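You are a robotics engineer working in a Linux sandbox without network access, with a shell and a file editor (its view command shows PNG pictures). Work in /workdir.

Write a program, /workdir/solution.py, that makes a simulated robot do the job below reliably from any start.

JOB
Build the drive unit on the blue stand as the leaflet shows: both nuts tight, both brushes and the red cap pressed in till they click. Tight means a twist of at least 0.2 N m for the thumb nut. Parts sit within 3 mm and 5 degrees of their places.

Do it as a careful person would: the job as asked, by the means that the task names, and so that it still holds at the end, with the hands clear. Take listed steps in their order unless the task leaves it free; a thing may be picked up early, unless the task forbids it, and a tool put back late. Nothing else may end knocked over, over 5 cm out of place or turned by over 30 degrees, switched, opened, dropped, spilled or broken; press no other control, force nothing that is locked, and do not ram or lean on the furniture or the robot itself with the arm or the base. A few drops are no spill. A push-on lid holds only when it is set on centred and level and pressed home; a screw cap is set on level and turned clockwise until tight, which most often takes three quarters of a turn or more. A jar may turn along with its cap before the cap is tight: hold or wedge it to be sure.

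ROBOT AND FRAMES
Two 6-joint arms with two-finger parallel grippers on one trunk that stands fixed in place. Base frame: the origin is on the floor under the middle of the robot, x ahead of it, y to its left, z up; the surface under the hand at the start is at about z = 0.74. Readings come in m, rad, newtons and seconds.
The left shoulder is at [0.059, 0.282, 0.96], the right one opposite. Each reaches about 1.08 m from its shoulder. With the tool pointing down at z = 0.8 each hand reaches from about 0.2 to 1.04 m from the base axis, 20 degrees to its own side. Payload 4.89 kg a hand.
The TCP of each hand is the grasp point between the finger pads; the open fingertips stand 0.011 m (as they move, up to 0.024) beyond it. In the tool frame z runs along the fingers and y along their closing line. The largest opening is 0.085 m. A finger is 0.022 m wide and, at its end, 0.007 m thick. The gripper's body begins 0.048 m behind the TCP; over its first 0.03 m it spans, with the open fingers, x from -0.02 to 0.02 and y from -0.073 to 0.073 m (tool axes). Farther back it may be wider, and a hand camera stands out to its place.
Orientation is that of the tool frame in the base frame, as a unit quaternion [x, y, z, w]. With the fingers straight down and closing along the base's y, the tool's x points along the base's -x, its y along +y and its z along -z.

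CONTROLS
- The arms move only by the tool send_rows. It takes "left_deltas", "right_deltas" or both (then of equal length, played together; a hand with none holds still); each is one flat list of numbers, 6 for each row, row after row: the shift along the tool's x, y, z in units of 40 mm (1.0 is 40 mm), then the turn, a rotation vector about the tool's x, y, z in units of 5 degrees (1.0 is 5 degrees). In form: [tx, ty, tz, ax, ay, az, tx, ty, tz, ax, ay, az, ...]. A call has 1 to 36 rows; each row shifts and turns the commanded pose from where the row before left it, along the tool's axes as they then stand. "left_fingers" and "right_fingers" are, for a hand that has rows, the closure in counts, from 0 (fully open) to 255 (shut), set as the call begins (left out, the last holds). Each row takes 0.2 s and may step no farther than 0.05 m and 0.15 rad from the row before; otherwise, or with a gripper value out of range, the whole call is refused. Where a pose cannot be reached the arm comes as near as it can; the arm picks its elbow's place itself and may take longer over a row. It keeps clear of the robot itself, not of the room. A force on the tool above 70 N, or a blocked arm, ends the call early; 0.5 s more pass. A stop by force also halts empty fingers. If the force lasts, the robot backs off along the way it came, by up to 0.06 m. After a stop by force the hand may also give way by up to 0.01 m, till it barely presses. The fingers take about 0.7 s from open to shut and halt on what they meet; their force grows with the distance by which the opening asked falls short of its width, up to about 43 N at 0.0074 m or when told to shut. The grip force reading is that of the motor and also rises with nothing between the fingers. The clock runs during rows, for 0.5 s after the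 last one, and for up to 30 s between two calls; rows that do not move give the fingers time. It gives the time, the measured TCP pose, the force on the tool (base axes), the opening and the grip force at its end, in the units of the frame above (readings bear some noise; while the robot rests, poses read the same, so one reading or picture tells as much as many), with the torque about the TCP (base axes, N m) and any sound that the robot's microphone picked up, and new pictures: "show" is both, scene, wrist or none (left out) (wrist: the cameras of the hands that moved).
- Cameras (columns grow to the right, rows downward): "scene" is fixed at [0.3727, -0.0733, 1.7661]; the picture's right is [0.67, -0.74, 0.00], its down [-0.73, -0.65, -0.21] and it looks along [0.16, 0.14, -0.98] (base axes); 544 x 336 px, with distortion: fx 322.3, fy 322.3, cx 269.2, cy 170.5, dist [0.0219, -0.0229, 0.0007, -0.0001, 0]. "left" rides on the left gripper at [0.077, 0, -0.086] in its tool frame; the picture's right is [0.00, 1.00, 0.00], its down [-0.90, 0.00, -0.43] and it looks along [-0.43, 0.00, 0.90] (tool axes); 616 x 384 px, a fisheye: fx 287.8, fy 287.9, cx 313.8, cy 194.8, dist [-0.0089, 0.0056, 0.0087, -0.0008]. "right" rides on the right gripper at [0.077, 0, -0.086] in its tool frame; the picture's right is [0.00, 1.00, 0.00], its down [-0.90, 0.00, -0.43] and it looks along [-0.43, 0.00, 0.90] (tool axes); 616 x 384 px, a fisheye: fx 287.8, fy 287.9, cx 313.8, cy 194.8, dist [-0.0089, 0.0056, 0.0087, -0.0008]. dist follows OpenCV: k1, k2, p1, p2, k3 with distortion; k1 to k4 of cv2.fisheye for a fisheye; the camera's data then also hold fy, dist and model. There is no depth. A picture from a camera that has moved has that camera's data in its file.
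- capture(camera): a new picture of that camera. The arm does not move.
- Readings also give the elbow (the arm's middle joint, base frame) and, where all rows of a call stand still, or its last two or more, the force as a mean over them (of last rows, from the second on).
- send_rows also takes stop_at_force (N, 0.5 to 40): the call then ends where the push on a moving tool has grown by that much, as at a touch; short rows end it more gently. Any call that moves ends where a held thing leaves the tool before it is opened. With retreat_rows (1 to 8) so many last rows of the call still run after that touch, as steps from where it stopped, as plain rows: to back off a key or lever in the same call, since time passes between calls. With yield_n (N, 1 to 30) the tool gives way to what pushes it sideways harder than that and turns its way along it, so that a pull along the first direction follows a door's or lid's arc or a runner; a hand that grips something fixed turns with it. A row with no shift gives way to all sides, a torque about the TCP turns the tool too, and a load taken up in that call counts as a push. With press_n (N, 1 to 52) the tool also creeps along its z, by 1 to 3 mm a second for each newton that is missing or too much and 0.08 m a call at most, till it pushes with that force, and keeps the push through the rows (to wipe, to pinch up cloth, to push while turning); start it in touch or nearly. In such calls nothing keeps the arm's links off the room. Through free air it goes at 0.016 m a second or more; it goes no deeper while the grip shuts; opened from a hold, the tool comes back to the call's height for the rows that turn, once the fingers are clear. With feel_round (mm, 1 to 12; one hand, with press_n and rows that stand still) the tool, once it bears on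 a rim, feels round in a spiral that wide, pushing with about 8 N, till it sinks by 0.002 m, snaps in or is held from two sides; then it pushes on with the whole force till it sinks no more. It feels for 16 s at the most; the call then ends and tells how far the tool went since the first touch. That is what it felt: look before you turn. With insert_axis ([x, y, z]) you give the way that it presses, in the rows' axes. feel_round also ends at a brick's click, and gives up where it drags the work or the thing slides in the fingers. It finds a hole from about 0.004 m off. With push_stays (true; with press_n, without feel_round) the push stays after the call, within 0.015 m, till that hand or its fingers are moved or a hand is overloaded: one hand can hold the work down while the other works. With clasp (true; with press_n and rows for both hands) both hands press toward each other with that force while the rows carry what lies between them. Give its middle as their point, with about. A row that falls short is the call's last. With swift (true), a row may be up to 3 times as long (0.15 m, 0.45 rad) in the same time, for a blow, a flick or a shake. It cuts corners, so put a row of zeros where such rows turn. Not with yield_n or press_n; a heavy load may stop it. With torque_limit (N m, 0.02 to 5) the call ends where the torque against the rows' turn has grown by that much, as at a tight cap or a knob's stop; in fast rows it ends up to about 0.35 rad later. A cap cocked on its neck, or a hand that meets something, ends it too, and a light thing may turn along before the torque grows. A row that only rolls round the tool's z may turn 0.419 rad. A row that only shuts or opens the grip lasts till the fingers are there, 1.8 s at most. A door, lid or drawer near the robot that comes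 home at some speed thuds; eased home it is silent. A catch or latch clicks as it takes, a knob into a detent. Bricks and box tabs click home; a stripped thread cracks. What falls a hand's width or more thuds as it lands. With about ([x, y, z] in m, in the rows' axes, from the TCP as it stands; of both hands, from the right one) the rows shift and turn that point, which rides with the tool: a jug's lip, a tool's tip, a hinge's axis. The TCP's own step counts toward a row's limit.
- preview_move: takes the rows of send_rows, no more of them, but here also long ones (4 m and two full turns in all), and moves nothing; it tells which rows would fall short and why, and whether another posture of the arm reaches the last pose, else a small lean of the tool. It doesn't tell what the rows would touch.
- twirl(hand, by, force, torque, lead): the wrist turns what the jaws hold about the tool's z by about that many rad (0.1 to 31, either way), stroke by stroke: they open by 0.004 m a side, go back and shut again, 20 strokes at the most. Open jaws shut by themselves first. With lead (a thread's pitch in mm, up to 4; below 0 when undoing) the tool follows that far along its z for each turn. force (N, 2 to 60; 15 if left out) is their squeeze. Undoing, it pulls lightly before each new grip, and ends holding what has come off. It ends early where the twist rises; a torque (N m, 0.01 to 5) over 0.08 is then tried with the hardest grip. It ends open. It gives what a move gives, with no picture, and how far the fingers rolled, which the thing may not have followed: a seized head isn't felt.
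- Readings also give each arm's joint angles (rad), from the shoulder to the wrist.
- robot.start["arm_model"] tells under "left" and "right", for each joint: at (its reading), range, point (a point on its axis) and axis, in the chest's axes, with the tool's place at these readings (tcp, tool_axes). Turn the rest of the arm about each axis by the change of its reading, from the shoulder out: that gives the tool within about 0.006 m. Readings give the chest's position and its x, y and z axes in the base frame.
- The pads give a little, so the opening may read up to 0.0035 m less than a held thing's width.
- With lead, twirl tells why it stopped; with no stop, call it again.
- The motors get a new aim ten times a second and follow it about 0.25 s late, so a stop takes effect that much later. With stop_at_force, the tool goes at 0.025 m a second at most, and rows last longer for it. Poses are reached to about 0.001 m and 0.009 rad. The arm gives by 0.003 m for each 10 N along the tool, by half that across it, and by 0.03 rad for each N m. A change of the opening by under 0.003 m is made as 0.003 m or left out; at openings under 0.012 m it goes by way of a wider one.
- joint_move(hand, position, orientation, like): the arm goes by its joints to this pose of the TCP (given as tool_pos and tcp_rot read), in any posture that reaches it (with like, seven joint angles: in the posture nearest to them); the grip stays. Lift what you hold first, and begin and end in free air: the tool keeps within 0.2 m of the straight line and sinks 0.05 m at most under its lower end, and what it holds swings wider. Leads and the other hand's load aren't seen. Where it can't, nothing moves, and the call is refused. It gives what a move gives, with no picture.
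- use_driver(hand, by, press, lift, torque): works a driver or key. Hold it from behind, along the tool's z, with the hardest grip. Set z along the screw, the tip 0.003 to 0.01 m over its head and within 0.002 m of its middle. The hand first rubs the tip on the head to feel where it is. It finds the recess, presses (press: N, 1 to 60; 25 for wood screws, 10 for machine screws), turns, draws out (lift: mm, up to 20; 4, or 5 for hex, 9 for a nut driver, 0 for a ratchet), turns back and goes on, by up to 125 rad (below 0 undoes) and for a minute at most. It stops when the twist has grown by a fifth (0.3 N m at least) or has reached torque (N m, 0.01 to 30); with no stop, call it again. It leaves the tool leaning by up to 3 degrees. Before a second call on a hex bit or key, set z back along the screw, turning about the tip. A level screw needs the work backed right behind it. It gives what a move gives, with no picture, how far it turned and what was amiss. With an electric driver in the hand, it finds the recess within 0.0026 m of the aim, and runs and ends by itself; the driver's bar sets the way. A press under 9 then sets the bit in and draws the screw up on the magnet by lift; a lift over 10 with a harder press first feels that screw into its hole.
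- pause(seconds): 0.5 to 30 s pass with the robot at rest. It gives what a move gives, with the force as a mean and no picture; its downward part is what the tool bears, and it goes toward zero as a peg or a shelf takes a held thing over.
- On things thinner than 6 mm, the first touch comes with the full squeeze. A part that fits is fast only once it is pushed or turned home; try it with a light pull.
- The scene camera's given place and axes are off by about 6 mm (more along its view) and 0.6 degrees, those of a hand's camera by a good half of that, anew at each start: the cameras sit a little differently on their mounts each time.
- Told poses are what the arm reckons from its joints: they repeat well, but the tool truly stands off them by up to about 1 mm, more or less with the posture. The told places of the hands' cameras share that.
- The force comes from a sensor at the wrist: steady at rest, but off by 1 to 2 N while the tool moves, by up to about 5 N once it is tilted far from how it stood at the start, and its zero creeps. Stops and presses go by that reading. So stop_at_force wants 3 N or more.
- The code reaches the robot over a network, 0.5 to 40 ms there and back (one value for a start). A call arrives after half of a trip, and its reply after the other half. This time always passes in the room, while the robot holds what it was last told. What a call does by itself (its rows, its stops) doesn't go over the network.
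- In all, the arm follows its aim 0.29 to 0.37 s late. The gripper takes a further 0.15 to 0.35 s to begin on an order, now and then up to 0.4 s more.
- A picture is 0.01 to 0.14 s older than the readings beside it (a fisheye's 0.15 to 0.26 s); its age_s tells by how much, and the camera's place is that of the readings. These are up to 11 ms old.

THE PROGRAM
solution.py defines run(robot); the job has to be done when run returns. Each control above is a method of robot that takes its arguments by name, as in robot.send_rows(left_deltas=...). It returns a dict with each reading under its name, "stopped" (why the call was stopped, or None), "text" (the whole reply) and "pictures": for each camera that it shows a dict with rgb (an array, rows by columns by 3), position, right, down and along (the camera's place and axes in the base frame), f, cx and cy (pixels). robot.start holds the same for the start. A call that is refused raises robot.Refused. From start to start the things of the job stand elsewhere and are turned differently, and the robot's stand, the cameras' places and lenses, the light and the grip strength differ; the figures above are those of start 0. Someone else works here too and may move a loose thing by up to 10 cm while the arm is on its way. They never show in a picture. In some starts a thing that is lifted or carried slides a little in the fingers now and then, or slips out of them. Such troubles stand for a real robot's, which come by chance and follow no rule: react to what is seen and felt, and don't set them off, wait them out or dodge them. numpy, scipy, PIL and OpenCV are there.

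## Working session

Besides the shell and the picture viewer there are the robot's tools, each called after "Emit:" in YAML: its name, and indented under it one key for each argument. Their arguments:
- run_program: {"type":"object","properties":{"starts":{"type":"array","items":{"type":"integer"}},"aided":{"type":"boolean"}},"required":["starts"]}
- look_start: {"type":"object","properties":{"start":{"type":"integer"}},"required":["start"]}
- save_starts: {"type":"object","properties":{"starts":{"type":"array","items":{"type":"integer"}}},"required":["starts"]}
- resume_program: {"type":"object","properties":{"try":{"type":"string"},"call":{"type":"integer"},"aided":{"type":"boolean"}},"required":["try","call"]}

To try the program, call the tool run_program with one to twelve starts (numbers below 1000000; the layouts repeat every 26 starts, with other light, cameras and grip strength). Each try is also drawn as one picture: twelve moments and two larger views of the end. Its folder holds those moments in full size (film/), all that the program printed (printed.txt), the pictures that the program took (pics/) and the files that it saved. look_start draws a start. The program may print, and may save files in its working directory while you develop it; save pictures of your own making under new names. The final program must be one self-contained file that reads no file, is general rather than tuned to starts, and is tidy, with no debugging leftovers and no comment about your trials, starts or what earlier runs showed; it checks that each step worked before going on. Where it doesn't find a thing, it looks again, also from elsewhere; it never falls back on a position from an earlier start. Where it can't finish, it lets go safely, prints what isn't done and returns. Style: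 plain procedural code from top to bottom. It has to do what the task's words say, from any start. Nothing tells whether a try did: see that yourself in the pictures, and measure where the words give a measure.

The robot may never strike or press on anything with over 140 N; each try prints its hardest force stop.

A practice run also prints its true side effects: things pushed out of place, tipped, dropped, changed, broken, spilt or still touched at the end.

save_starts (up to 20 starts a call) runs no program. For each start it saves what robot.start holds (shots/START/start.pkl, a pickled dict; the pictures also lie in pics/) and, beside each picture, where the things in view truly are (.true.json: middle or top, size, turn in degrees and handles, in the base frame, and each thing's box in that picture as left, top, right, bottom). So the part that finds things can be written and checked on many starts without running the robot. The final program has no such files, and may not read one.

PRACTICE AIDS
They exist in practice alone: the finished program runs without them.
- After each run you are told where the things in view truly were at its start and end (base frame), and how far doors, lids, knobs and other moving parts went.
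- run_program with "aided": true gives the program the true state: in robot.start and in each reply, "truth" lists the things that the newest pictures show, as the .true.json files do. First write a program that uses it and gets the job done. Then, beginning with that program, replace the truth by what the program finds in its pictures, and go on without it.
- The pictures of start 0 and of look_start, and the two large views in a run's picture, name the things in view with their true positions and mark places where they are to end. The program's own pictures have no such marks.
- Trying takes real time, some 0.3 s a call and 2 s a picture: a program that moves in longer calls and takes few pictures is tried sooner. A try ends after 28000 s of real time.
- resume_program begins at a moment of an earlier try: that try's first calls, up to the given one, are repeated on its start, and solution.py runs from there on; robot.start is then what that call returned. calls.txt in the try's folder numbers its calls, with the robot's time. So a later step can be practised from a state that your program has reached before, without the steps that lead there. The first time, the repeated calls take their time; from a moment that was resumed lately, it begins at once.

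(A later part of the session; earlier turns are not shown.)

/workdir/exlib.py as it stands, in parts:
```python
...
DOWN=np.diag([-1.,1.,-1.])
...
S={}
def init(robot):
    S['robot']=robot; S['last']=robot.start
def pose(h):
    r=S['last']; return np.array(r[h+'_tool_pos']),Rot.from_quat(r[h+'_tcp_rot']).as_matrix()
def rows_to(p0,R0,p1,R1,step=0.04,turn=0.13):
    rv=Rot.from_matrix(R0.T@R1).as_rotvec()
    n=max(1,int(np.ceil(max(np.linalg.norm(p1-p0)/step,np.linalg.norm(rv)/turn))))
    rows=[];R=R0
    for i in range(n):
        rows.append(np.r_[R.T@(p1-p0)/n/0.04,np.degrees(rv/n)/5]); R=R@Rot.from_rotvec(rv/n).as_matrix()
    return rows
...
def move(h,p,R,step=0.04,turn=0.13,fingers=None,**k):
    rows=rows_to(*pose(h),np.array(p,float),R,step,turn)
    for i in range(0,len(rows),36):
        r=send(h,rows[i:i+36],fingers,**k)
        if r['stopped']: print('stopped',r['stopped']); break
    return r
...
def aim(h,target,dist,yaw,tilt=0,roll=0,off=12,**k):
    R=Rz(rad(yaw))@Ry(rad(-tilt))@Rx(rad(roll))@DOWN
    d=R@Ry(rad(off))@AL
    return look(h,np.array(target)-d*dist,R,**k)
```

View /workdir/view/d.png

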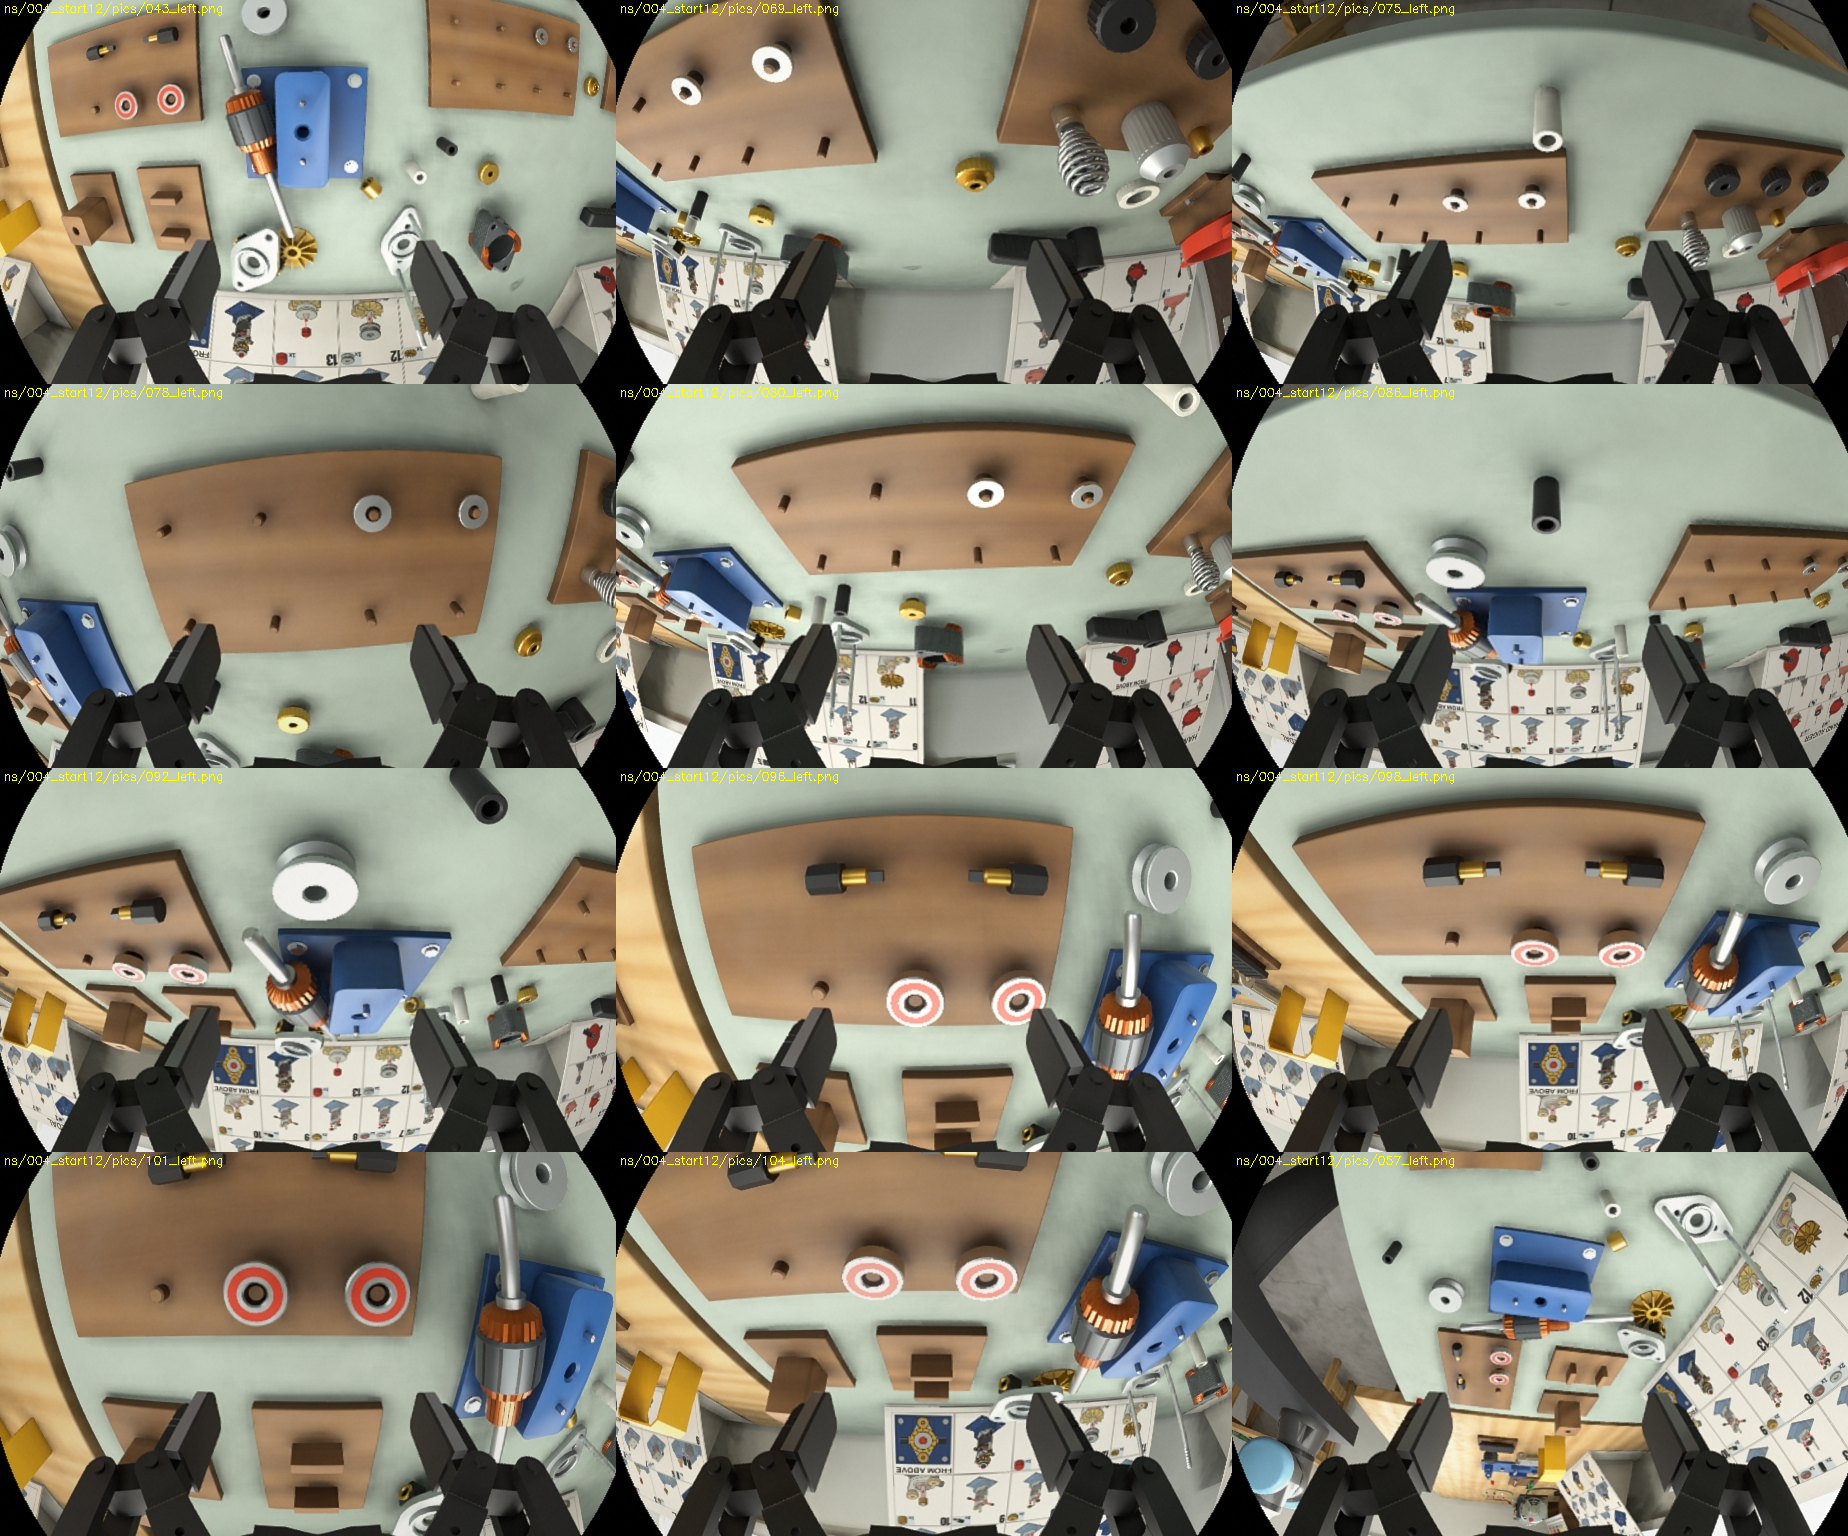

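```bash
cd /workdir && cat >> exlib.py <<'E'
def move2(pl,Rl,pr,Rr):
    a=rows_to(*pose('left'),np.array(pl,float),Rl,0.045,0.14);b=rows_to(*pose('right'),np.array(pr,float),Rr,0.045,0.14)
    n=max(len(a),len(b));a+=[np.zeros(6)]*(n-len(a));b+=[np.zeros(6)]*(n-len(b))
    S['last']=r=S['robot'].send_rows(left_deltas=[float(x) for r in a for x in r],right_deltas=[float(x) for r in b for x in r],show='wrist');return r['pictures']
def onz(p,uv,z):
    K=np.array([[p['f'],0,p['cx']],[0,p['fy'],p['cy']],[0,0,1.]])
    n=cv2.fisheye.undistortPoints(np.array(uv,float).reshape(-1,1,2),K,np.array(p['dist'],float)).reshape(-1,2)
    d=np.c_[n,np.ones(len(n))]@np.array([p['right'],p['down'],p['along']]);o=np.array(p['position'])
    return o+d*((z-o[2])/d[:,2:3])
E
cat > body.py <<'E'
def run(robot):
    init(robot)
    P=[]
    for k,y in enumerate((0,0.17,0.34)):
        for x in (0.33,0.46,0.59,0.72)[::-1 if k%2==0 else 1]:
            o=np.array([x+0.077,y,0.975])
            q=move2(o+[0,0.13,0],DOWN,o+[0,-0.36,0],DOWN);P+=[q['left'],q['right']]
    B=[]
    for p in P:
        im=p['rgb'][:240].astype(float);v,u=np.nonzero((im[...,2]>1.45*im[...,0]+10)&(im[...,2]>1.15*im[...,1]))
        if len(u):
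            X=onz(p,np.c_[u,v],0.76);B.append(X[(X[:,0]<0.8)&(X[:,0]>0.45)&(abs(X[:,1]-0.05)<0.25)])
    T=np.median(np.concatenate(B),0)
    move('left',[0.5,0.45,1.05],DOWN)
    for h,s in (('right',-1),('left',1)):
        for yaw,tilt,roll,d in ((0,0,0,0.26),(0,0,-30*s,0.3),(0,0,20*s,0.3),(-80*s,0,0,0.26),(-80*s,25,0,0.3),(0,25,0,0.3),(80*s,0,0,0.26)):
            aim(h,T,d,yaw,tilt,roll);R=S['last']
            LOG.append((h,R[h+'_tool_pos'],R[h+'_tcp_rot'],R[h+'_joint angles']))
        move(h,[0.5,0.4*s,1.05],DOWN)
    pickle.dump(LOG,open('log.pkl','wb'))
LOG=[]
E
cat exlib.py body.py > solution.py
```

```text
(no output)
```

Emit:
run_program:
  starts: [0,1,2,3,4,5,6,7,8,9,10,11]
  aided: true

```text
start 0: the program ran to its end; ended at 65 s after 43 calls; force stops 0; side effects: none; picture: runs/005_start0/film.png
truly, at the start (base frame, m): end shield middle [0.674, 0.248, 0.803], turned 65.0 degrees; field stack middle [0.723, 0.439, 0.763], turned 60.0 degrees; motor armature middle [0.55, 0.184, 0.76], turned -68.0 degrees; brush bracket middle [0.693, -0.021, 0.762], turned 92.0 degrees; ball bearing middle [0.536, -0.027, 0.759], turned -85.0 degrees; short sleeve middle [0.539, 0.509, 0.753], turned -179.0 degrees; long sleeve middle [0.495, 0.41, 0.766], turned -9.0 degrees; thick washer middle [0.422, 0.391, 0.758], turned -80.0 degrees; ball bearing middle [0.541, -0.08, 0.759], turned -85.0 degrees; short sleeve middle [0.744, 0.297, 0.753], turned 141.0 degrees; long sleeve middle [0.624, 0.322, 0.757], turned 12.0 degrees; thick washer middle [0.432, 0.338, 0.758], turned -79.0 degrees; shaft collar middle [0.377, -0.01, 0.747], turned -4.0 degrees; cooling fan middle [0.383, -0.163, 0.746], turned -138.0 degrees; belt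 pulley middle [0.443, 0.091, 0.749], turned 32.0 degrees; thumb nut middle [0.658, 0.08, 0.747], turned -18.0 degrees
truly, at the end (base frame, m): end shield middle [0.674, 0.248, 0.803], turned 65.0 degrees; field stack middle [0.723, 0.439, 0.763], turned 60.0 degrees; motor armature middle [0.55, 0.184, 0.76], turned -68.0 degrees; brush bracket middle [0.693, -0.021, 0.762], turned 92.0 degrees; ball bearing middle [0.536, -0.027, 0.759], turned -85.0 degrees; short sleeve middle [0.539, 0.509, 0.753], turned -179.0 degrees; long sleeve middle [0.495, 0.41, 0.766], turned -9.0 degrees; thick washer middle [0.422, 0.391, 0.758], turned -80.0 degrees; ball bearing middle [0.541, -0.08, 0.759], turned -85.0 degrees; short sleeve middle [0.744, 0.297, 0.753], turned 141.0 degrees; long sleeve middle [0.624, 0.322, 0.757], turned 12.0 degrees; thick washer middle [0.432, 0.338, 0.758], turned -79.0 degrees; shaft collar middle [0.377, -0.01, 0.747], turned -4.0 degrees; cooling fan middle [0.383, -0.163, 0.746], turned -138.0 degrees; belt pulley middle [0.443, 0.091, 0.749], turned 32.0 degrees; thumb nut middle [0.658, 0.08, 0.747], turned -18.0 degrees

start 1: the program ran to its end; ended at 65 s after 43 calls; force stops 0; side effects: none; picture: runs/005_start1/film.png
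truly, at the start (base frame, m): end shield middle [0.729, 0.186, 0.803], turned -100.0 degrees; field stack middle [0.668, 0.34, 0.763], turned -84.0 degrees; motor armature middle [0.587, 0.135, 0.76], turned -66.0 degrees; brush bracket middle [0.707, 0.066, 0.756], turned -180.0 degrees; ball bearing middle [0.582, -0.074, 0.759], turned -90.0 degrees; short sleeve middle [0.687, 0.263, 0.753], turned 35.0 degrees; long sleeve middle [0.733, 0.252, 0.757], turned -148.0 degrees; thick washer middle [0.504, 0.335, 0.758], turned -89.0 degrees; ball bearing middle [0.582, -0.128, 0.759], turned -90.0 degrees; short sleeve middle [0.58, 0.204, 0.762], turned 165.0 degrees; long sleeve middle [0.507, 0.397, 0.757], turned -29.0 degrees; thick washer middle [0.505, 0.281, 0.758], turned -90.0 degrees; shaft collar middle [0.563, -0.281, 0.749], turned -179.0 degrees; cooling fan middle [0.497, 0.086, 0.746], turned -111.0 degrees; belt pulley middle [0.432, 0.006, 0.749], turned -145.0 degrees; thumb nut middle [0.429, 0.232, 0.747], turned 40.0 degrees
truly, at the end (base frame, m): end shield middle [0.729, 0.186, 0.803], turned -100.0 degrees; field stack middle [0.668, 0.34, 0.763], turned -84.0 degrees; motor armature middle [0.587, 0.135, 0.76], turned -66.0 degrees; brush bracket middle [0.707, 0.066, 0.756], turned -180.0 degrees; ball bearing middle [0.582, -0.074, 0.759], turned -90.0 degrees; short sleeve middle [0.687, 0.263, 0.753], turned 35.0 degrees; long sleeve middle [0.733, 0.252, 0.757], turned -148.0 degrees; thick washer middle [0.504, 0.335, 0.758], turned -89.0 degrees; ball bearing middle [0.582, -0.128, 0.759], turned -90.0 degrees; short sleeve middle [0.58, 0.204, 0.762], turned 165.0 degrees; long sleeve middle [0.507, 0.397, 0.757], turned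 -29.0 degrees; thick washer middle [0.505, 0.281, 0.758], turned -90.0 degrees; shaft collar middle [0.563, -0.281, 0.749], turned -179.0 degrees; cooling fan middle [0.497, 0.086, 0.746], turned -111.0 degrees; belt pulley middle [0.432, 0.006, 0.749], turned -145.0 degrees; thumb nut middle [0.429, 0.232, 0.747], turned 40.0 degrees

start 2: the program ran to its end; ended at 66 s after 43 calls; force stops 0; side effects: none; picture: runs/005_start2/film.png
truly, at the start (base frame, m): end shield middle [0.725, 0.141, 0.803], turned 76.0 degrees; field stack middle [0.661, 0.342, 0.763], turned 38.0 degrees; motor armature middle [0.775, -0.251, 0.769], turned -179.0 degrees; brush bracket middle [0.704, -0.047, 0.763], turned -48.0 degrees; ball bearing middle [0.582, -0.074, 0.759], turned -90.0 degrees; short sleeve middle [0.537, 0.111, 0.753], turned -170.0 degrees; long sleeve middle [0.613, 0.104, 0.763], turned 10.0 degrees; thick washer middle [0.507, 0.331, 0.758], turned -90.0 degrees; ball bearing middle [0.582, -0.128, 0.759], turned -90.0 degrees; short sleeve middle [0.648, 0.199, 0.753], turned 4.0 degrees; long sleeve middle [0.708, 0.211, 0.757], turned 90.0 degrees; thick washer middle [0.507, 0.277, 0.758], turned -90.0 degrees; shaft collar middle [0.449, -0.112, 0.747], turned 171.0 degrees; cooling fan middle [0.439, -0.034, 0.746], turned -106.0 degrees; belt pulley middle [0.483, 0.1, 0.749], turned 127.0 degrees; thumb nut middle [0.756, 0.231, 0.747], turned -157.0 degrees
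truly, at the end (base frame, m): end shield middle [0.725, 0.141, 0.803], turned 76.0 degrees; field stack middle [0.661, 0.342, 0.763], turned 38.0 degrees; motor armature middle [0.775, -0.251, 0.769], turned -179.0 degrees; brush bracket middle [0.704, -0.047, 0.763], turned -48.0 degrees; ball bearing middle [0.582, -0.074, 0.759], turned -90.0 degrees; short sleeve middle [0.537, 0.111, 0.753], turned -170.0 degrees; long sleeve middle [0.613, 0.104, 0.763], turned 10.0 degrees; thick washer middle [0.507, 0.331, 0.758], turned -90.0 degrees; ball bearing middle [0.582, -0.128, 0.759], turned -90.0 degrees; short sleeve middle [0.648, 0.199, 0.753], turned 4.0 degrees; long sleeve middle [0.708, 0.211, 0.757], turned 90.0 degrees; thick washer middle [0.507, 0.277, 0.758], turned -90.0 degrees; shaft collar middle [0.449, -0.112, 0.747], turned 171.0 degrees; cooling fan middle [0.439, -0.034, 0.746], turned -106.0 degrees; belt pulley middle [0.483, 0.1, 0.749], turned 127.0 degrees; thumb nut middle [0.756, 0.231, 0.747], turned -157.0 degrees

start 3: the program ran to its end; ended at 60 s after 43 calls; force stops 0; side effects: none; picture: runs/005_start3/film.png
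truly, at the start (base frame, m): end shield middle [0.756, 0.047, 0.803], turned 140.0 degrees; field stack middle [0.703, 0.241, 0.763], turned -172.0 degrees; motor armature middle [0.61, -0.025, 0.76], turned 98.0 degrees; brush bracket middle [0.731, -0.119, 0.767], turned -85.0 degrees; ball bearing middle [0.582, -0.074, 0.759], turned -90.0 degrees; short sleeve middle [0.433, 0.191, 0.753], turned -138.0 degrees; long sleeve middle [0.582, 0.416, 0.757], turned -159.0 degrees; thick washer middle [0.509, 0.342, 0.758], turned -90.0 degrees; ball bearing middle [0.582, -0.128, 0.759], turned -90.0 degrees; short sleeve middle [0.623, 0.425, 0.753], turned 151.0 degrees; long sleeve middle [0.638, 0.235, 0.757], turned 76.0 degrees; thick washer middle [0.509, 0.288, 0.758], turned -90.0 degrees; shaft collar middle [0.565, 0.092, 0.756], turned 130.0 degrees; cooling fan middle [0.477, 0.086, 0.746], turned -125.0 degrees; belt pulley middle [0.45, -0.016, 0.749], turned 23.0 degrees; thumb nut middle [0.775, 0.321, 0.747], turned -106.0 degrees
truly, at the end (base frame, m): end shield middle [0.756, 0.047, 0.803], turned 140.0 degrees; field stack middle [0.703, 0.241, 0.763], turned -172.0 degrees; motor armature middle [0.61, -0.025, 0.76], turned 98.0 degrees; brush bracket middle [0.731, -0.119, 0.767], turned -85.0 degrees; ball bearing middle [0.582, -0.074, 0.759], turned -90.0 degrees; short sleeve middle [0.433, 0.191, 0.753], turned -138.0 degrees; long sleeve middle [0.582, 0.416, 0.757], turned -159.0 degrees; thick washer middle [0.509, 0.342, 0.758], turned -90.0 degrees; ball bearing middle [0.582, -0.128, 0.759], turned -90.0 degrees; short sleeve middle [0.623, 0.425, 0.753], turned 151.0 degrees; long sleeve middle [0.638, 0.235, 0.757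], turned 76.0 degrees; thick washer middle [0.509, 0.288, 0.758], turned -90.0 degrees; shaft collar middle [0.565, 0.092, 0.756], turned 130.0 degrees; cooling fan middle [0.477, 0.086, 0.746], turned -125.0 degrees; belt pulley middle [0.45, -0.016, 0.749], turned 23.0 degrees; thumb nut middle [0.775, 0.321, 0.747], turned -106.0 degrees

start 4: the program ran to its end; ended at 65 s after 43 calls; force stops 0; side effects: none; picture: runs/005_start4/film.png
truly, at the start (base frame, m): end shield middle [0.747, 0.171, 0.803], turned 116.0 degrees; field stack middle [0.689, 0.277, 0.763], turned -76.0 degrees; motor armature middle [0.721, -0.16, 0.76], turned 84.0 degrees; brush bracket middle [0.678, -0.027, 0.756], turned -13.0 degrees; ball bearing middle [0.582, -0.074, 0.759], turned -90.0 degrees; short sleeve middle [0.713, 0.091, 0.753], turned 0.0 degrees; long sleeve middle [0.517, 0.108, 0.757], turned 156.0 degrees; thick washer middle [0.449, 0.323, 0.758], turned -84.0 degrees; ball bearing middle [0.582, -0.128, 0.759], turned -90.0 degrees; short sleeve middle [0.63, 0.132, 0.746], turned -180.0 degrees; long sleeve middle [0.756, 0.345, 0.757], turned 137.0 degrees; thick washer middle [0.455, 0.269, 0.758], turned -84.0 degrees; shaft collar middle [0.423, -0.238, 0.747], turned 131.0 degrees; cooling fan middle [0.485, 0.043, 0.746], turned -165.0 degrees; belt pulley middle [0.447, -0.048, 0.749], turned 14.0 degrees; thumb nut middle [0.762, 0.06, 0.747], turned 31.0 degrees
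truly, at the end (base frame, m): end shield middle [0.747, 0.171, 0.803], turned 116.0 degrees; field stack middle [0.689, 0.277, 0.763], turned -76.0 degrees; motor armature middle [0.721, -0.16, 0.76], turned 84.0 degrees; brush bracket middle [0.678, -0.027, 0.756], turned -13.0 degrees; ball bearing middle [0.582, -0.074, 0.759], turned -90.0 degrees; short sleeve middle [0.713, 0.091, 0.753], turned 0.0 degrees; long sleeve middle [0.517, 0.108, 0.757], turned 156.0 degrees; thick washer middle [0.449, 0.323, 0.758], turned -84.0 degrees; ball bearing middle [0.582, -0.128, 0.759], turned -90.0 degrees; short sleeve middle [0.63, 0.132, 0.746], turned -180.0 degrees; long sleeve middle [0.756, 0.345, 0.757], turned 137.0 degrees; thick washer middle [0.455, 0.269, 0.758], turned -84.0 degrees; shaft collar middle [0.423, -0.238, 0.747], turned 131.0 degrees; cooling fan middle [0.485, 0.043, 0.746], turned -165.0 degrees; belt pulley middle [0.447, -0.048, 0.749], turned 14.0 degrees; thumb nut middle [0.762, 0.06, 0.747], turned 31.0 degrees

start 5: the program ran to its end; ended at 67 s after 43 calls; force stops 0; side effects: none; picture: runs/005_start5/film.png
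truly, at the start (base frame, m): end shield middle [0.627, 0.14, 0.803], turned 94.0 degrees; field stack middle [0.615, 0.311, 0.763], turned 147.0 degrees; motor armature middle [0.705, -0.178, 0.76], turned 136.0 degrees; brush bracket middle [0.668, -0.123, 0.767], turned -61.0 degrees; ball bearing middle [0.554, -0.143, 0.759], turned -102.0 degrees; short sleeve middle [0.441, 0.066, 0.753], turned -94.0 degrees; long sleeve middle [0.67, -0.08, 0.757], turned -34.0 degrees; thick washer middle [0.435, 0.294, 0.758], turned -90.0 degrees; ball bearing middle [0.543, -0.196, 0.759], turned -102.0 degrees; short sleeve middle [0.48, 0.359, 0.753], turned -6.0 degrees; long sleeve middle [0.624, 0.222, 0.757], turned 144.0 degrees; thick washer middle [0.436, 0.24, 0.758], turned -90.0 degrees; shaft collar middle [0.717, -0.008, 0.747], turned -62.0 degrees; cooling fan middle [0.37, -0.091, 0.746], turned 166.0 degrees; belt pulley middle [0.404, 0.006, 0.749], turned -72.0 degrees; thumb nut middle [0.576, -0.066, 0.75], turned 156.0 degrees
truly, at the end (base frame, m): end shield middle [0.627, 0.14, 0.803], turned 94.0 degrees; field stack middle [0.615, 0.311, 0.763], turned 147.0 degrees; motor armature middle [0.705, -0.178, 0.76], turned 136.0 degrees; brush bracket middle [0.668, -0.123, 0.767], turned -61.0 degrees; ball bearing middle [0.554, -0.143, 0.759], turned -102.0 degrees; short sleeve middle [0.441, 0.066, 0.753], turned -94.0 degrees; long sleeve middle [0.67, -0.08, 0.757], turned -34.0 degrees; thick washer middle [0.435, 0.294, 0.758], turned -90.0 degrees; ball bearing middle [0.543, -0.196, 0.759], turned -102.0 degrees; short sleeve middle [0.48, 0.359, 0.753], turned -6.0 degrees; long sleeve middle [0.624, 0.222, 0.757], turned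 144.0 degrees; thick washer middle [0.436, 0.24, 0.758], turned -90.0 degrees; shaft collar middle [0.717, -0.008, 0.747], turned -62.0 degrees; cooling fan middle [0.37, -0.091, 0.746], turned 166.0 degrees; belt pulley middle [0.404, 0.006, 0.749], turned -72.0 degrees; thumb nut middle [0.576, -0.066, 0.75], turned 156.0 degrees

start 6: the program ran to its end; ended at 70 s after 43 calls; force stops 0; side effects: none; picture: runs/005_start6/film.png
truly, at the start (base frame, m): end shield middle [0.777, 0.239, 0.803], turned -113.0 degrees; field stack middle [0.806, 0.344, 0.763], turned -70.0 degrees; motor armature middle [0.764, -0.09, 0.76], turned 96.0 degrees; brush bracket middle [0.474, -0.117, 0.757], turned -2.0 degrees; ball bearing middle [0.632, -0.024, 0.759], turned -90.0 degrees; short sleeve middle [0.511, 0.282, 0.753], turned -6.0 degrees; long sleeve middle [0.584, 0.18, 0.746], turned 150.0 degrees; thick washer middle [0.595, 0.384, 0.758], turned -97.0 degrees; ball bearing middle [0.632, -0.078, 0.759], turned -90.0 degrees; short sleeve middle [0.579, 0.039, 0.753], turned -95.0 degrees; long sleeve middle [0.764, 0.098, 0.757], turned 13.0 degrees; thick washer middle [0.589, 0.331, 0.758], turned -97.0 degrees; shaft collar middle [0.67, -0.188, 0.749], turned -89.0 degrees; cooling fan middle [0.464, -0.081, 0.746], turned 30.0 degrees; belt pulley middle [0.516, 0.069, 0.749], turned 20.0 degrees; thumb nut middle [0.486, 0.333, 0.747], turned -180.0 degrees
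truly, at the end (base frame, m): end shield middle [0.777, 0.239, 0.803], turned -113.0 degrees; field stack middle [0.806, 0.344, 0.763], turned -70.0 degrees; motor armature middle [0.764, -0.09, 0.76], turned 96.0 degrees; brush bracket middle [0.474, -0.117, 0.757], turned -2.0 degrees; ball bearing middle [0.632, -0.024, 0.759], turned -90.0 degrees; short sleeve middle [0.511, 0.282, 0.753], turned -6.0 degrees; long sleeve middle [0.584, 0.18, 0.746], turned 150.0 degrees; thick washer middle [0.595, 0.384, 0.758], turned -97.0 degrees; ball bearing middle [0.632, -0.078, 0.759], turned -90.0 degrees; short sleeve middle [0.579, 0.039, 0.753], turned -95.0 degrees; long sleeve middle [0.764, 0.098, 0.757], turned 13.0 degrees; thick washer middle [0.589, 0.331, 0.758], turned -97.0 degrees; shaft collar middle [0.67, -0.188, 0.749], turned -89.0 degrees; cooling fan middle [0.464, -0.081, 0.746], turned 30.0 degrees; belt pulley middle [0.516, 0.069, 0.749], turned 20.0 degrees; thumb nut middle [0.486, 0.333, 0.747], turned -180.0 degrees

start 7: the program ran to its end; ended at 68 s after 43 calls; force stops 0; side effects: none; picture: runs/005_start7/film.png
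truly, at the start (base frame, m): end shield middle [0.794, 0.256, 0.803], turned -148.0 degrees; field stack middle [0.771, 0.388, 0.763], turned 124.0 degrees; motor armature middle [0.566, 0.08, 0.76], turned -116.0 degrees; brush bracket middle [0.597, 0.23, 0.756], turned -11.0 degrees; ball bearing middle [0.631, 0.025, 0.759], turned -91.0 degrees; short sleeve middle [0.707, 0.118, 0.759], turned -96.0 degrees; long sleeve middle [0.742, 0.131, 0.757], turned -101.0 degrees; thick washer middle [0.557, 0.431, 0.758], turned -90.0 degrees; ball bearing middle [0.632, -0.028, 0.759], turned -90.0 degrees; short sleeve middle [0.483, 0.245, 0.753], turned -169.0 degrees; long sleeve middle [0.792, 0.101, 0.757], turned -114.0 degrees; thick washer middle [0.557, 0.377, 0.758], turned -90.0 degrees; shaft collar middle [0.473, -0.085, 0.747], turned -35.0 degrees; cooling fan middle [0.508, 0.157, 0.746], turned -147.0 degrees; belt pulley middle [0.497, -0.025, 0.749], turned -46.0 degrees; thumb nut middle [0.466, 0.211, 0.747], turned -143.0 degrees
truly, at the end (base frame, m): end shield middle [0.794, 0.256, 0.803], turned -148.0 degrees; field stack middle [0.771, 0.388, 0.763], turned 124.0 degrees; motor armature middle [0.566, 0.08, 0.76], turned -116.0 degrees; brush bracket middle [0.597, 0.23, 0.756], turned -11.0 degrees; ball bearing middle [0.631, 0.025, 0.759], turned -91.0 degrees; short sleeve middle [0.707, 0.118, 0.759], turned -96.0 degrees; long sleeve middle [0.742, 0.131, 0.757], turned -101.0 degrees; thick washer middle [0.557, 0.431, 0.758], turned -90.0 degrees; ball bearing middle [0.632, -0.028, 0.759], turned -90.0 degrees; short sleeve middle [0.483, 0.245, 0.753], turned -169.0 degrees; long sleeve middle [0.792, 0.101, 0.757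], turned -114.0 degrees; thick washer middle [0.557, 0.377, 0.758], turned -90.0 degrees; shaft collar middle [0.473, -0.085, 0.747], turned -35.0 degrees; cooling fan middle [0.508, 0.157, 0.746], turned -147.0 degrees; belt pulley middle [0.497, -0.025, 0.749], turned -46.0 degrees; thumb nut middle [0.466, 0.211, 0.747], turned -143.0 degrees

start 8: the program ran to its end; ended at 68 s after 43 calls; force stops 0; side effects: none; picture: runs/005_start8/film.png
truly, at the start (base frame, m): end shield middle [0.598, 0.17, 0.803], turned -123.0 degrees; field stack middle [0.779, 0.38, 0.763], turned 45.0 degrees; motor armature middle [0.772, 0.049, 0.76], turned 122.0 degrees; brush bracket middle [0.776, 0.228, 0.756], turned 10.0 degrees; ball bearing middle [0.71, 0.023, 0.764], turned -149.0 degrees; short sleeve middle [0.54, 0.061, 0.753], turned 100.0 degrees; long sleeve middle [0.858, 0.183, 0.757], turned 131.0 degrees; thick washer middle [0.609, 0.428, 0.758], turned -90.0 degrees; ball bearing middle [0.699, -0.019, 0.759], turned -93.0 degrees; short sleeve middle [0.517, 0.224, 0.753], turned 178.0 degrees; long sleeve middle [0.517, 0.397, 0.757], turned 72.0 degrees; thick washer middle [0.609, 0.374, 0.758], turned -90.0 degrees; shaft collar middle [0.508, -0.084, 0.747], turned 20.0 degrees; cooling fan middle [0.848, 0.107, 0.746], turned -57.0 degrees; belt pulley middle [0.557, -0.094, 0.749], turned -91.0 degrees; thumb nut middle [0.702, 0.508, 0.747], turned 141.0 degrees
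truly, at the end (base frame, m): end shield middle [0.598, 0.17, 0.803], turned -123.0 degrees; field stack middle [0.779, 0.38, 0.763], turned 45.0 degrees; motor armature middle [0.772, 0.049, 0.76], turned 122.0 degrees; brush bracket middle [0.776, 0.228, 0.756], turned 10.0 degrees; ball bearing middle [0.71, 0.023, 0.764], turned -149.0 degrees; short sleeve middle [0.54, 0.061, 0.753], turned 100.0 degrees; long sleeve middle [0.858, 0.183, 0.757], turned 131.0 degrees; thick washer middle [0.609, 0.428, 0.758], turned -90.0 degrees; ball bearing middle [0.699, -0.019, 0.759], turned -93.0 degrees; short sleeve middle [0.517, 0.224, 0.753], turned 178.0 degrees; long sleeve middle [0.517, 0.397, 0.757], turned 72.0 degrees; thick washer middle [0.609, 0.374, 0.758], turned -90.0 degrees; shaft collar middle [0.508, -0.084, 0.747], turned 20.0 degrees; cooling fan middle [0.848, 0.107, 0.746], turned -57.0 degrees; belt pulley middle [0.557, -0.094, 0.749], turned -91.0 degrees; thumb nut middle [0.702, 0.508, 0.747], turned 141.0 degrees

start 9: the program ran to its end; ended at 67 s after 43 calls; force stops 0; side effects: none; picture: runs/005_start9/film.png
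truly, at the start (base frame, m): end shield middle [0.701, 0.171, 0.803], turned 86.0 degrees; field stack middle [0.654, 0.285, 0.763], turned 162.0 degrees; motor armature middle [0.652, 0.141, 0.76], turned -84.0 degrees; brush bracket middle [0.696, -0.146, 0.767], turned -28.0 degrees; ball bearing middle [0.579, -0.105, 0.759], turned -89.0 degrees; short sleeve middle [0.456, 0.073, 0.753], turned -115.0 degrees; long sleeve middle [0.648, 0.163, 0.746], turned 59.0 degrees; thick washer middle [0.482, 0.307, 0.758], turned -104.0 degrees; ball bearing middle [0.579, -0.159, 0.759], turned -89.0 degrees; short sleeve middle [0.474, 0.216, 0.762], turned -141.0 degrees; long sleeve middle [0.715, -0.057, 0.757], turned -11.0 degrees; thick washer middle [0.468, 0.254, 0.758], turned -104.0 degrees; shaft collar middle [0.435, -0.122, 0.747], turned 120.0 degrees; cooling fan middle [0.438, -0.051, 0.746], turned -109.0 degrees; belt pulley middle [0.429, -0.261, 0.749], turned -28.0 degrees; thumb nut middle [0.781, -0.011, 0.747], turned -71.0 degrees
truly, at the end (base frame, m): end shield middle [0.701, 0.171, 0.803], turned 86.0 degrees; field stack middle [0.654, 0.285, 0.763], turned 162.0 degrees; motor armature middle [0.652, 0.141, 0.76], turned -84.0 degrees; brush bracket middle [0.696, -0.146, 0.767], turned -28.0 degrees; ball bearing middle [0.579, -0.105, 0.759], turned -89.0 degrees; short sleeve middle [0.456, 0.073, 0.753], turned -115.0 degrees; long sleeve middle [0.648, 0.163, 0.746], turned 59.0 degrees; thick washer middle [0.482, 0.307, 0.758], turned -104.0 degrees; ball bearing middle [0.579, -0.159, 0.759], turned -89.0 degrees; short sleeve middle [0.474, 0.216, 0.762], turned -141.0 degrees; long sleeve middle [0.715, -0.057,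 0.757], turned -11.0 degrees; thick washer middle [0.468, 0.254, 0.758], turned -104.0 degrees; shaft collar middle [0.435, -0.122, 0.747], turned 120.0 degrees; cooling fan middle [0.438, -0.051, 0.746], turned -109.0 degrees; belt pulley middle [0.429, -0.261, 0.749], turned -28.0 degrees; thumb nut middle [0.781, -0.011, 0.747], turned -71.0 degrees

start 10: the program ran to its end; ended at 64 s after 43 calls; force stops 0; side effects: none; picture: runs/005_start10/film.png
truly, at the start (base frame, m): end shield middle [0.67, 0.09, 0.803], turned -76.0 degrees; field stack middle [0.705, 0.301, 0.763], turned -50.0 degrees; motor armature middle [0.384, -0.079, 0.762], turned 85.0 degrees; brush bracket middle [0.613, -0.075, 0.762], turned 12.0 degrees; ball bearing middle [0.532, -0.074, 0.759], turned -90.0 degrees; short sleeve middle [0.36, 0.315, 0.753], turned 101.0 degrees; long sleeve middle [0.563, 0.231, 0.746], turned 84.0 degrees; thick washer middle [0.457, 0.331, 0.758], turned -90.0 degrees; ball bearing middle [0.532, -0.128, 0.759], turned -90.0 degrees; short sleeve middle [0.415, 0.319, 0.753], turned 121.0 degrees; long sleeve middle [0.562, 0.085, 0.763], turned -25.0 degrees; thick washer middle [0.457, 0.277, 0.758], turned -90.0 degrees; shaft collar middle [0.351, -0.279, 0.747], turned 100.0 degrees; cooling fan middle [0.415, -0.098, 0.747], turned -101.0 degrees; belt pulley middle [0.386, 0.022, 0.749], turned 121.0 degrees; thumb nut middle [0.705, 0.011, 0.747], turned 127.0 degrees
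truly, at the end (base frame, m): end shield middle [0.67, 0.09, 0.803], turned -76.0 degrees; field stack middle [0.705, 0.301, 0.763], turned -50.0 degrees; motor armature middle [0.384, -0.079, 0.762], turned 85.0 degrees; brush bracket middle [0.613, -0.075, 0.762], turned 12.0 degrees; ball bearing middle [0.532, -0.074, 0.759], turned -90.0 degrees; short sleeve middle [0.36, 0.315, 0.753], turned 101.0 degrees; long sleeve middle [0.563, 0.231, 0.746], turned 84.0 degrees; thick washer middle [0.457, 0.331, 0.758], turned -90.0 degrees; ball bearing middle [0.532, -0.128, 0.759], turned -90.0 degrees; short sleeve middle [0.415, 0.319, 0.753], turned 121.0 degrees; long sleeve middle [0.562, 0.085, 0.763], turned -25.0 degrees; thick washer middle [0.457, 0.277, 0.758], turned -90.0 degrees; shaft collar middle [0.351, -0.279, 0.747], turned 100.0 degrees; cooling fan middle [0.415, -0.098, 0.747], turned -101.0 degrees; belt pulley middle [0.386, 0.022, 0.749], turned 121.0 degrees; thumb nut middle [0.705, 0.011, 0.747], turned 127.0 degrees

start 11: the program ran to its end; ended at 65 s after 43 calls; force stops 0; side effects: none; picture: runs/005_start11/film.png
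truly, at the start (base frame, m): end shield middle [0.649, 0.276, 0.803], turned 5.0 degrees; field stack middle [0.665, 0.411, 0.763], turned 99.0 degrees; motor armature middle [0.413, -0.016, 0.758], turned -144.0 degrees; brush bracket middle [0.687, 0.096, 0.756], turned 173.0 degrees; ball bearing middle [0.547, 0.018, 0.759], turned -93.0 degrees; short sleeve middle [0.579, 0.344, 0.753], turned 6.0 degrees; long sleeve middle [0.536, 0.117, 0.763], turned -25.0 degrees; thick washer middle [0.424, 0.41, 0.758], turned -85.0 degrees; ball bearing middle [0.544, -0.036, 0.759], turned -93.0 degrees; short sleeve middle [0.542, 0.192, 0.759], turned 75.0 degrees; long sleeve middle [0.677, 0.172, 0.757], turned -115.0 degrees; thick washer middle [0.429, 0.356, 0.758], turned -85.0 degrees; shaft collar middle [0.411, -0.139, 0.747], turned -67.0 degrees; cooling fan middle [0.378, -0.113, 0.746], turned -85.0 degrees; belt pulley middle [0.461, 0.177, 0.749], turned 26.0 degrees; thumb nut middle [0.376, 0.155, 0.747], turned 10.0 degrees
truly, at the end (base frame, m): end shield middle [0.649, 0.276, 0.803], turned 5.0 degrees; field stack middle [0.665, 0.411, 0.763], turned 99.0 degrees; motor armature middle [0.413, -0.016, 0.758], turned -144.0 degrees; brush bracket middle [0.687, 0.096, 0.756], turned 173.0 degrees; ball bearing middle [0.547, 0.018, 0.759], turned -93.0 degrees; short sleeve middle [0.579, 0.344, 0.753], turned 6.0 degrees; long sleeve middle [0.536, 0.117, 0.763], turned -25.0 degrees; thick washer middle [0.424, 0.41, 0.758], turned -85.0 degrees; ball bearing middle [0.544, -0.036, 0.759], turned -93.0 degrees; short sleeve middle [0.542, 0.192, 0.759], turned 75.0 degrees; long sleeve middle [0.677, 0.172, 0.757], turned -115.0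 degrees; thick washer middle [0.429, 0.356, 0.758], turned -85.0 degrees; shaft collar middle [0.411, -0.139, 0.747], turned -67.0 degrees; cooling fan middle [0.378, -0.113, 0.746], turned -85.0 degrees; belt pulley middle [0.461, 0.177, 0.749], turned 26.0 degrees; thumb nut middle [0.376, 0.155, 0.747], turned 10.0 degrees
```

```bash
cd /workdir; ls -l --time-style=full-iso runs/*/printed.txt | cut -c30-; ls runs/*_start11/pics | head -20; ps aux | head -20; df -h . | tail -1
```

```text
 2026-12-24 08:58:04.085443319 +0000 runs/003_start0/printed.txt
 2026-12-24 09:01:47.533290019 +0000 runs/004_start12/printed.txt
 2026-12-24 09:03:10.202538448 +0000 runs/005_start0/printed.txt
 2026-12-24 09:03:12.115042077 +0000 runs/005_start1/printed.txt
 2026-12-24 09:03:07.971502417 +0000 runs/005_start10/printed.txt
 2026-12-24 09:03:58.866436417 +0000 runs/005_start11/printed.txt
 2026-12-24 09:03:56.071648196 +0000 runs/005_start2/printed.txt
 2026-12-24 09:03:11.998892465 +0000 runs/005_start3/printed.txt
 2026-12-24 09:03:49.033969589 +0000 runs/005_start4/printed.txt
 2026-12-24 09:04:51.791197487 +0000 runs/005_start5/printed.txt
 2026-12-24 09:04:50.789419139 +0000 runs/005_start6/printed.txt
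 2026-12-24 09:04:44.534992513 +0000 runs/005_start7/printed.txt
 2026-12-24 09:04:52.938126041 +0000 runs/005_start8/printed.txt
 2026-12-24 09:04:00.883256058 +0000 runs/005_start9/printed.txt
000_left.json
000_left.png
000_right.json
000_right.png
000_scene.json
000_scene.png
001_left.json
001_left.png
001_right.json
001_right.png
002_left.json
002_left.png
002_right.json
002_right.png
004_left.json
004_left.png
004_right.json
004_right.png
005_left.json
005_left.png
USER       PID %CPU %MEM    VSZ   RSS TTY      STAT START   TIME COMMAND
root         1  0.5  0.3  66348 13528 ?        S<Ll 08:49   0:06 /process_api --firecracker-init --addr 0.0.0.0:2024 --max-ws-buffer-size 32768 --block-local-connections --log-vsock-port 5002 --control-vsock-port 5001 --listen-vsock-port 2024 --tcp-readiness-only --auth-required
root         2  0.0  0.0      0     0 ?        S    08:49   0:00 [kthreadd]
root         3  0.0  0.0      0     0 ?        S    08:49   0:00 [pool_workqueue_release]
root         4  0.0  0.0      0     0 ?        I<   08:49   0:00 [kworker/R-rcu_gp]
root         5  0.0  0.0      0     0 ?        I<   08:49   0:00 [kworker/R-sync_wq]
root         6  0.0  0.0      0     0 ?        I<   08:49   0:00 [kworker/R-kvfree_rcu_reclaim]
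root         7  0.0  0.0      0     0 ?        I<   08:49   0:00 [kworker/R-slub_flushwq]
root         8  0.0  0.0      0     0 ?        I<   08:49   0:00 [kworker/R-netns]
root        10  0.0  0.0      0     0 ?        I<   08:49   0:00 [kworker/0:0H-kblockd]
root        12  0.0  0.0      0     0 ?        I    08:49   0:00 [kworker/u8:0-events_unbound]
root        13  0.0  0.0      0     0 ?        I<   08:49   0:00 [kworker/R-mm_percpu_wq]
root        14  0.0  0.0      0     0 ?        S    08:49   0:00 [ksoftirqd/0]
root        15  0.0  0.0      0     0 ?        I    08:49   0:00 [rcu_preempt]
root        16  0.0  0.0      0     0 ?        S    08:49   0:00 [rcu_exp_par_gp_kthread_worker/0]
root        17  0.0  0.0      0     0 ?        S    08:49   0:00 [rcu_exp_gp_kthread_worker]
root        18  0.0  0.0      0     0 ?        S    08:49   0:00 [migration/0]
root        19  0.0  0.0      0     0 ?        I<   08:49   0:00 [kworker/R-vmap_drain]
root        20  0.0  0.0      0     0 ?        I<   08:49   0:00 [kworker/R-vmap_drain_helpers]
root        21  0.0  0.0      0     0 ?        S    08:49   0:00 [cpuhp/0]
/dev/vda        252G  1.7G   80G   3% /
```

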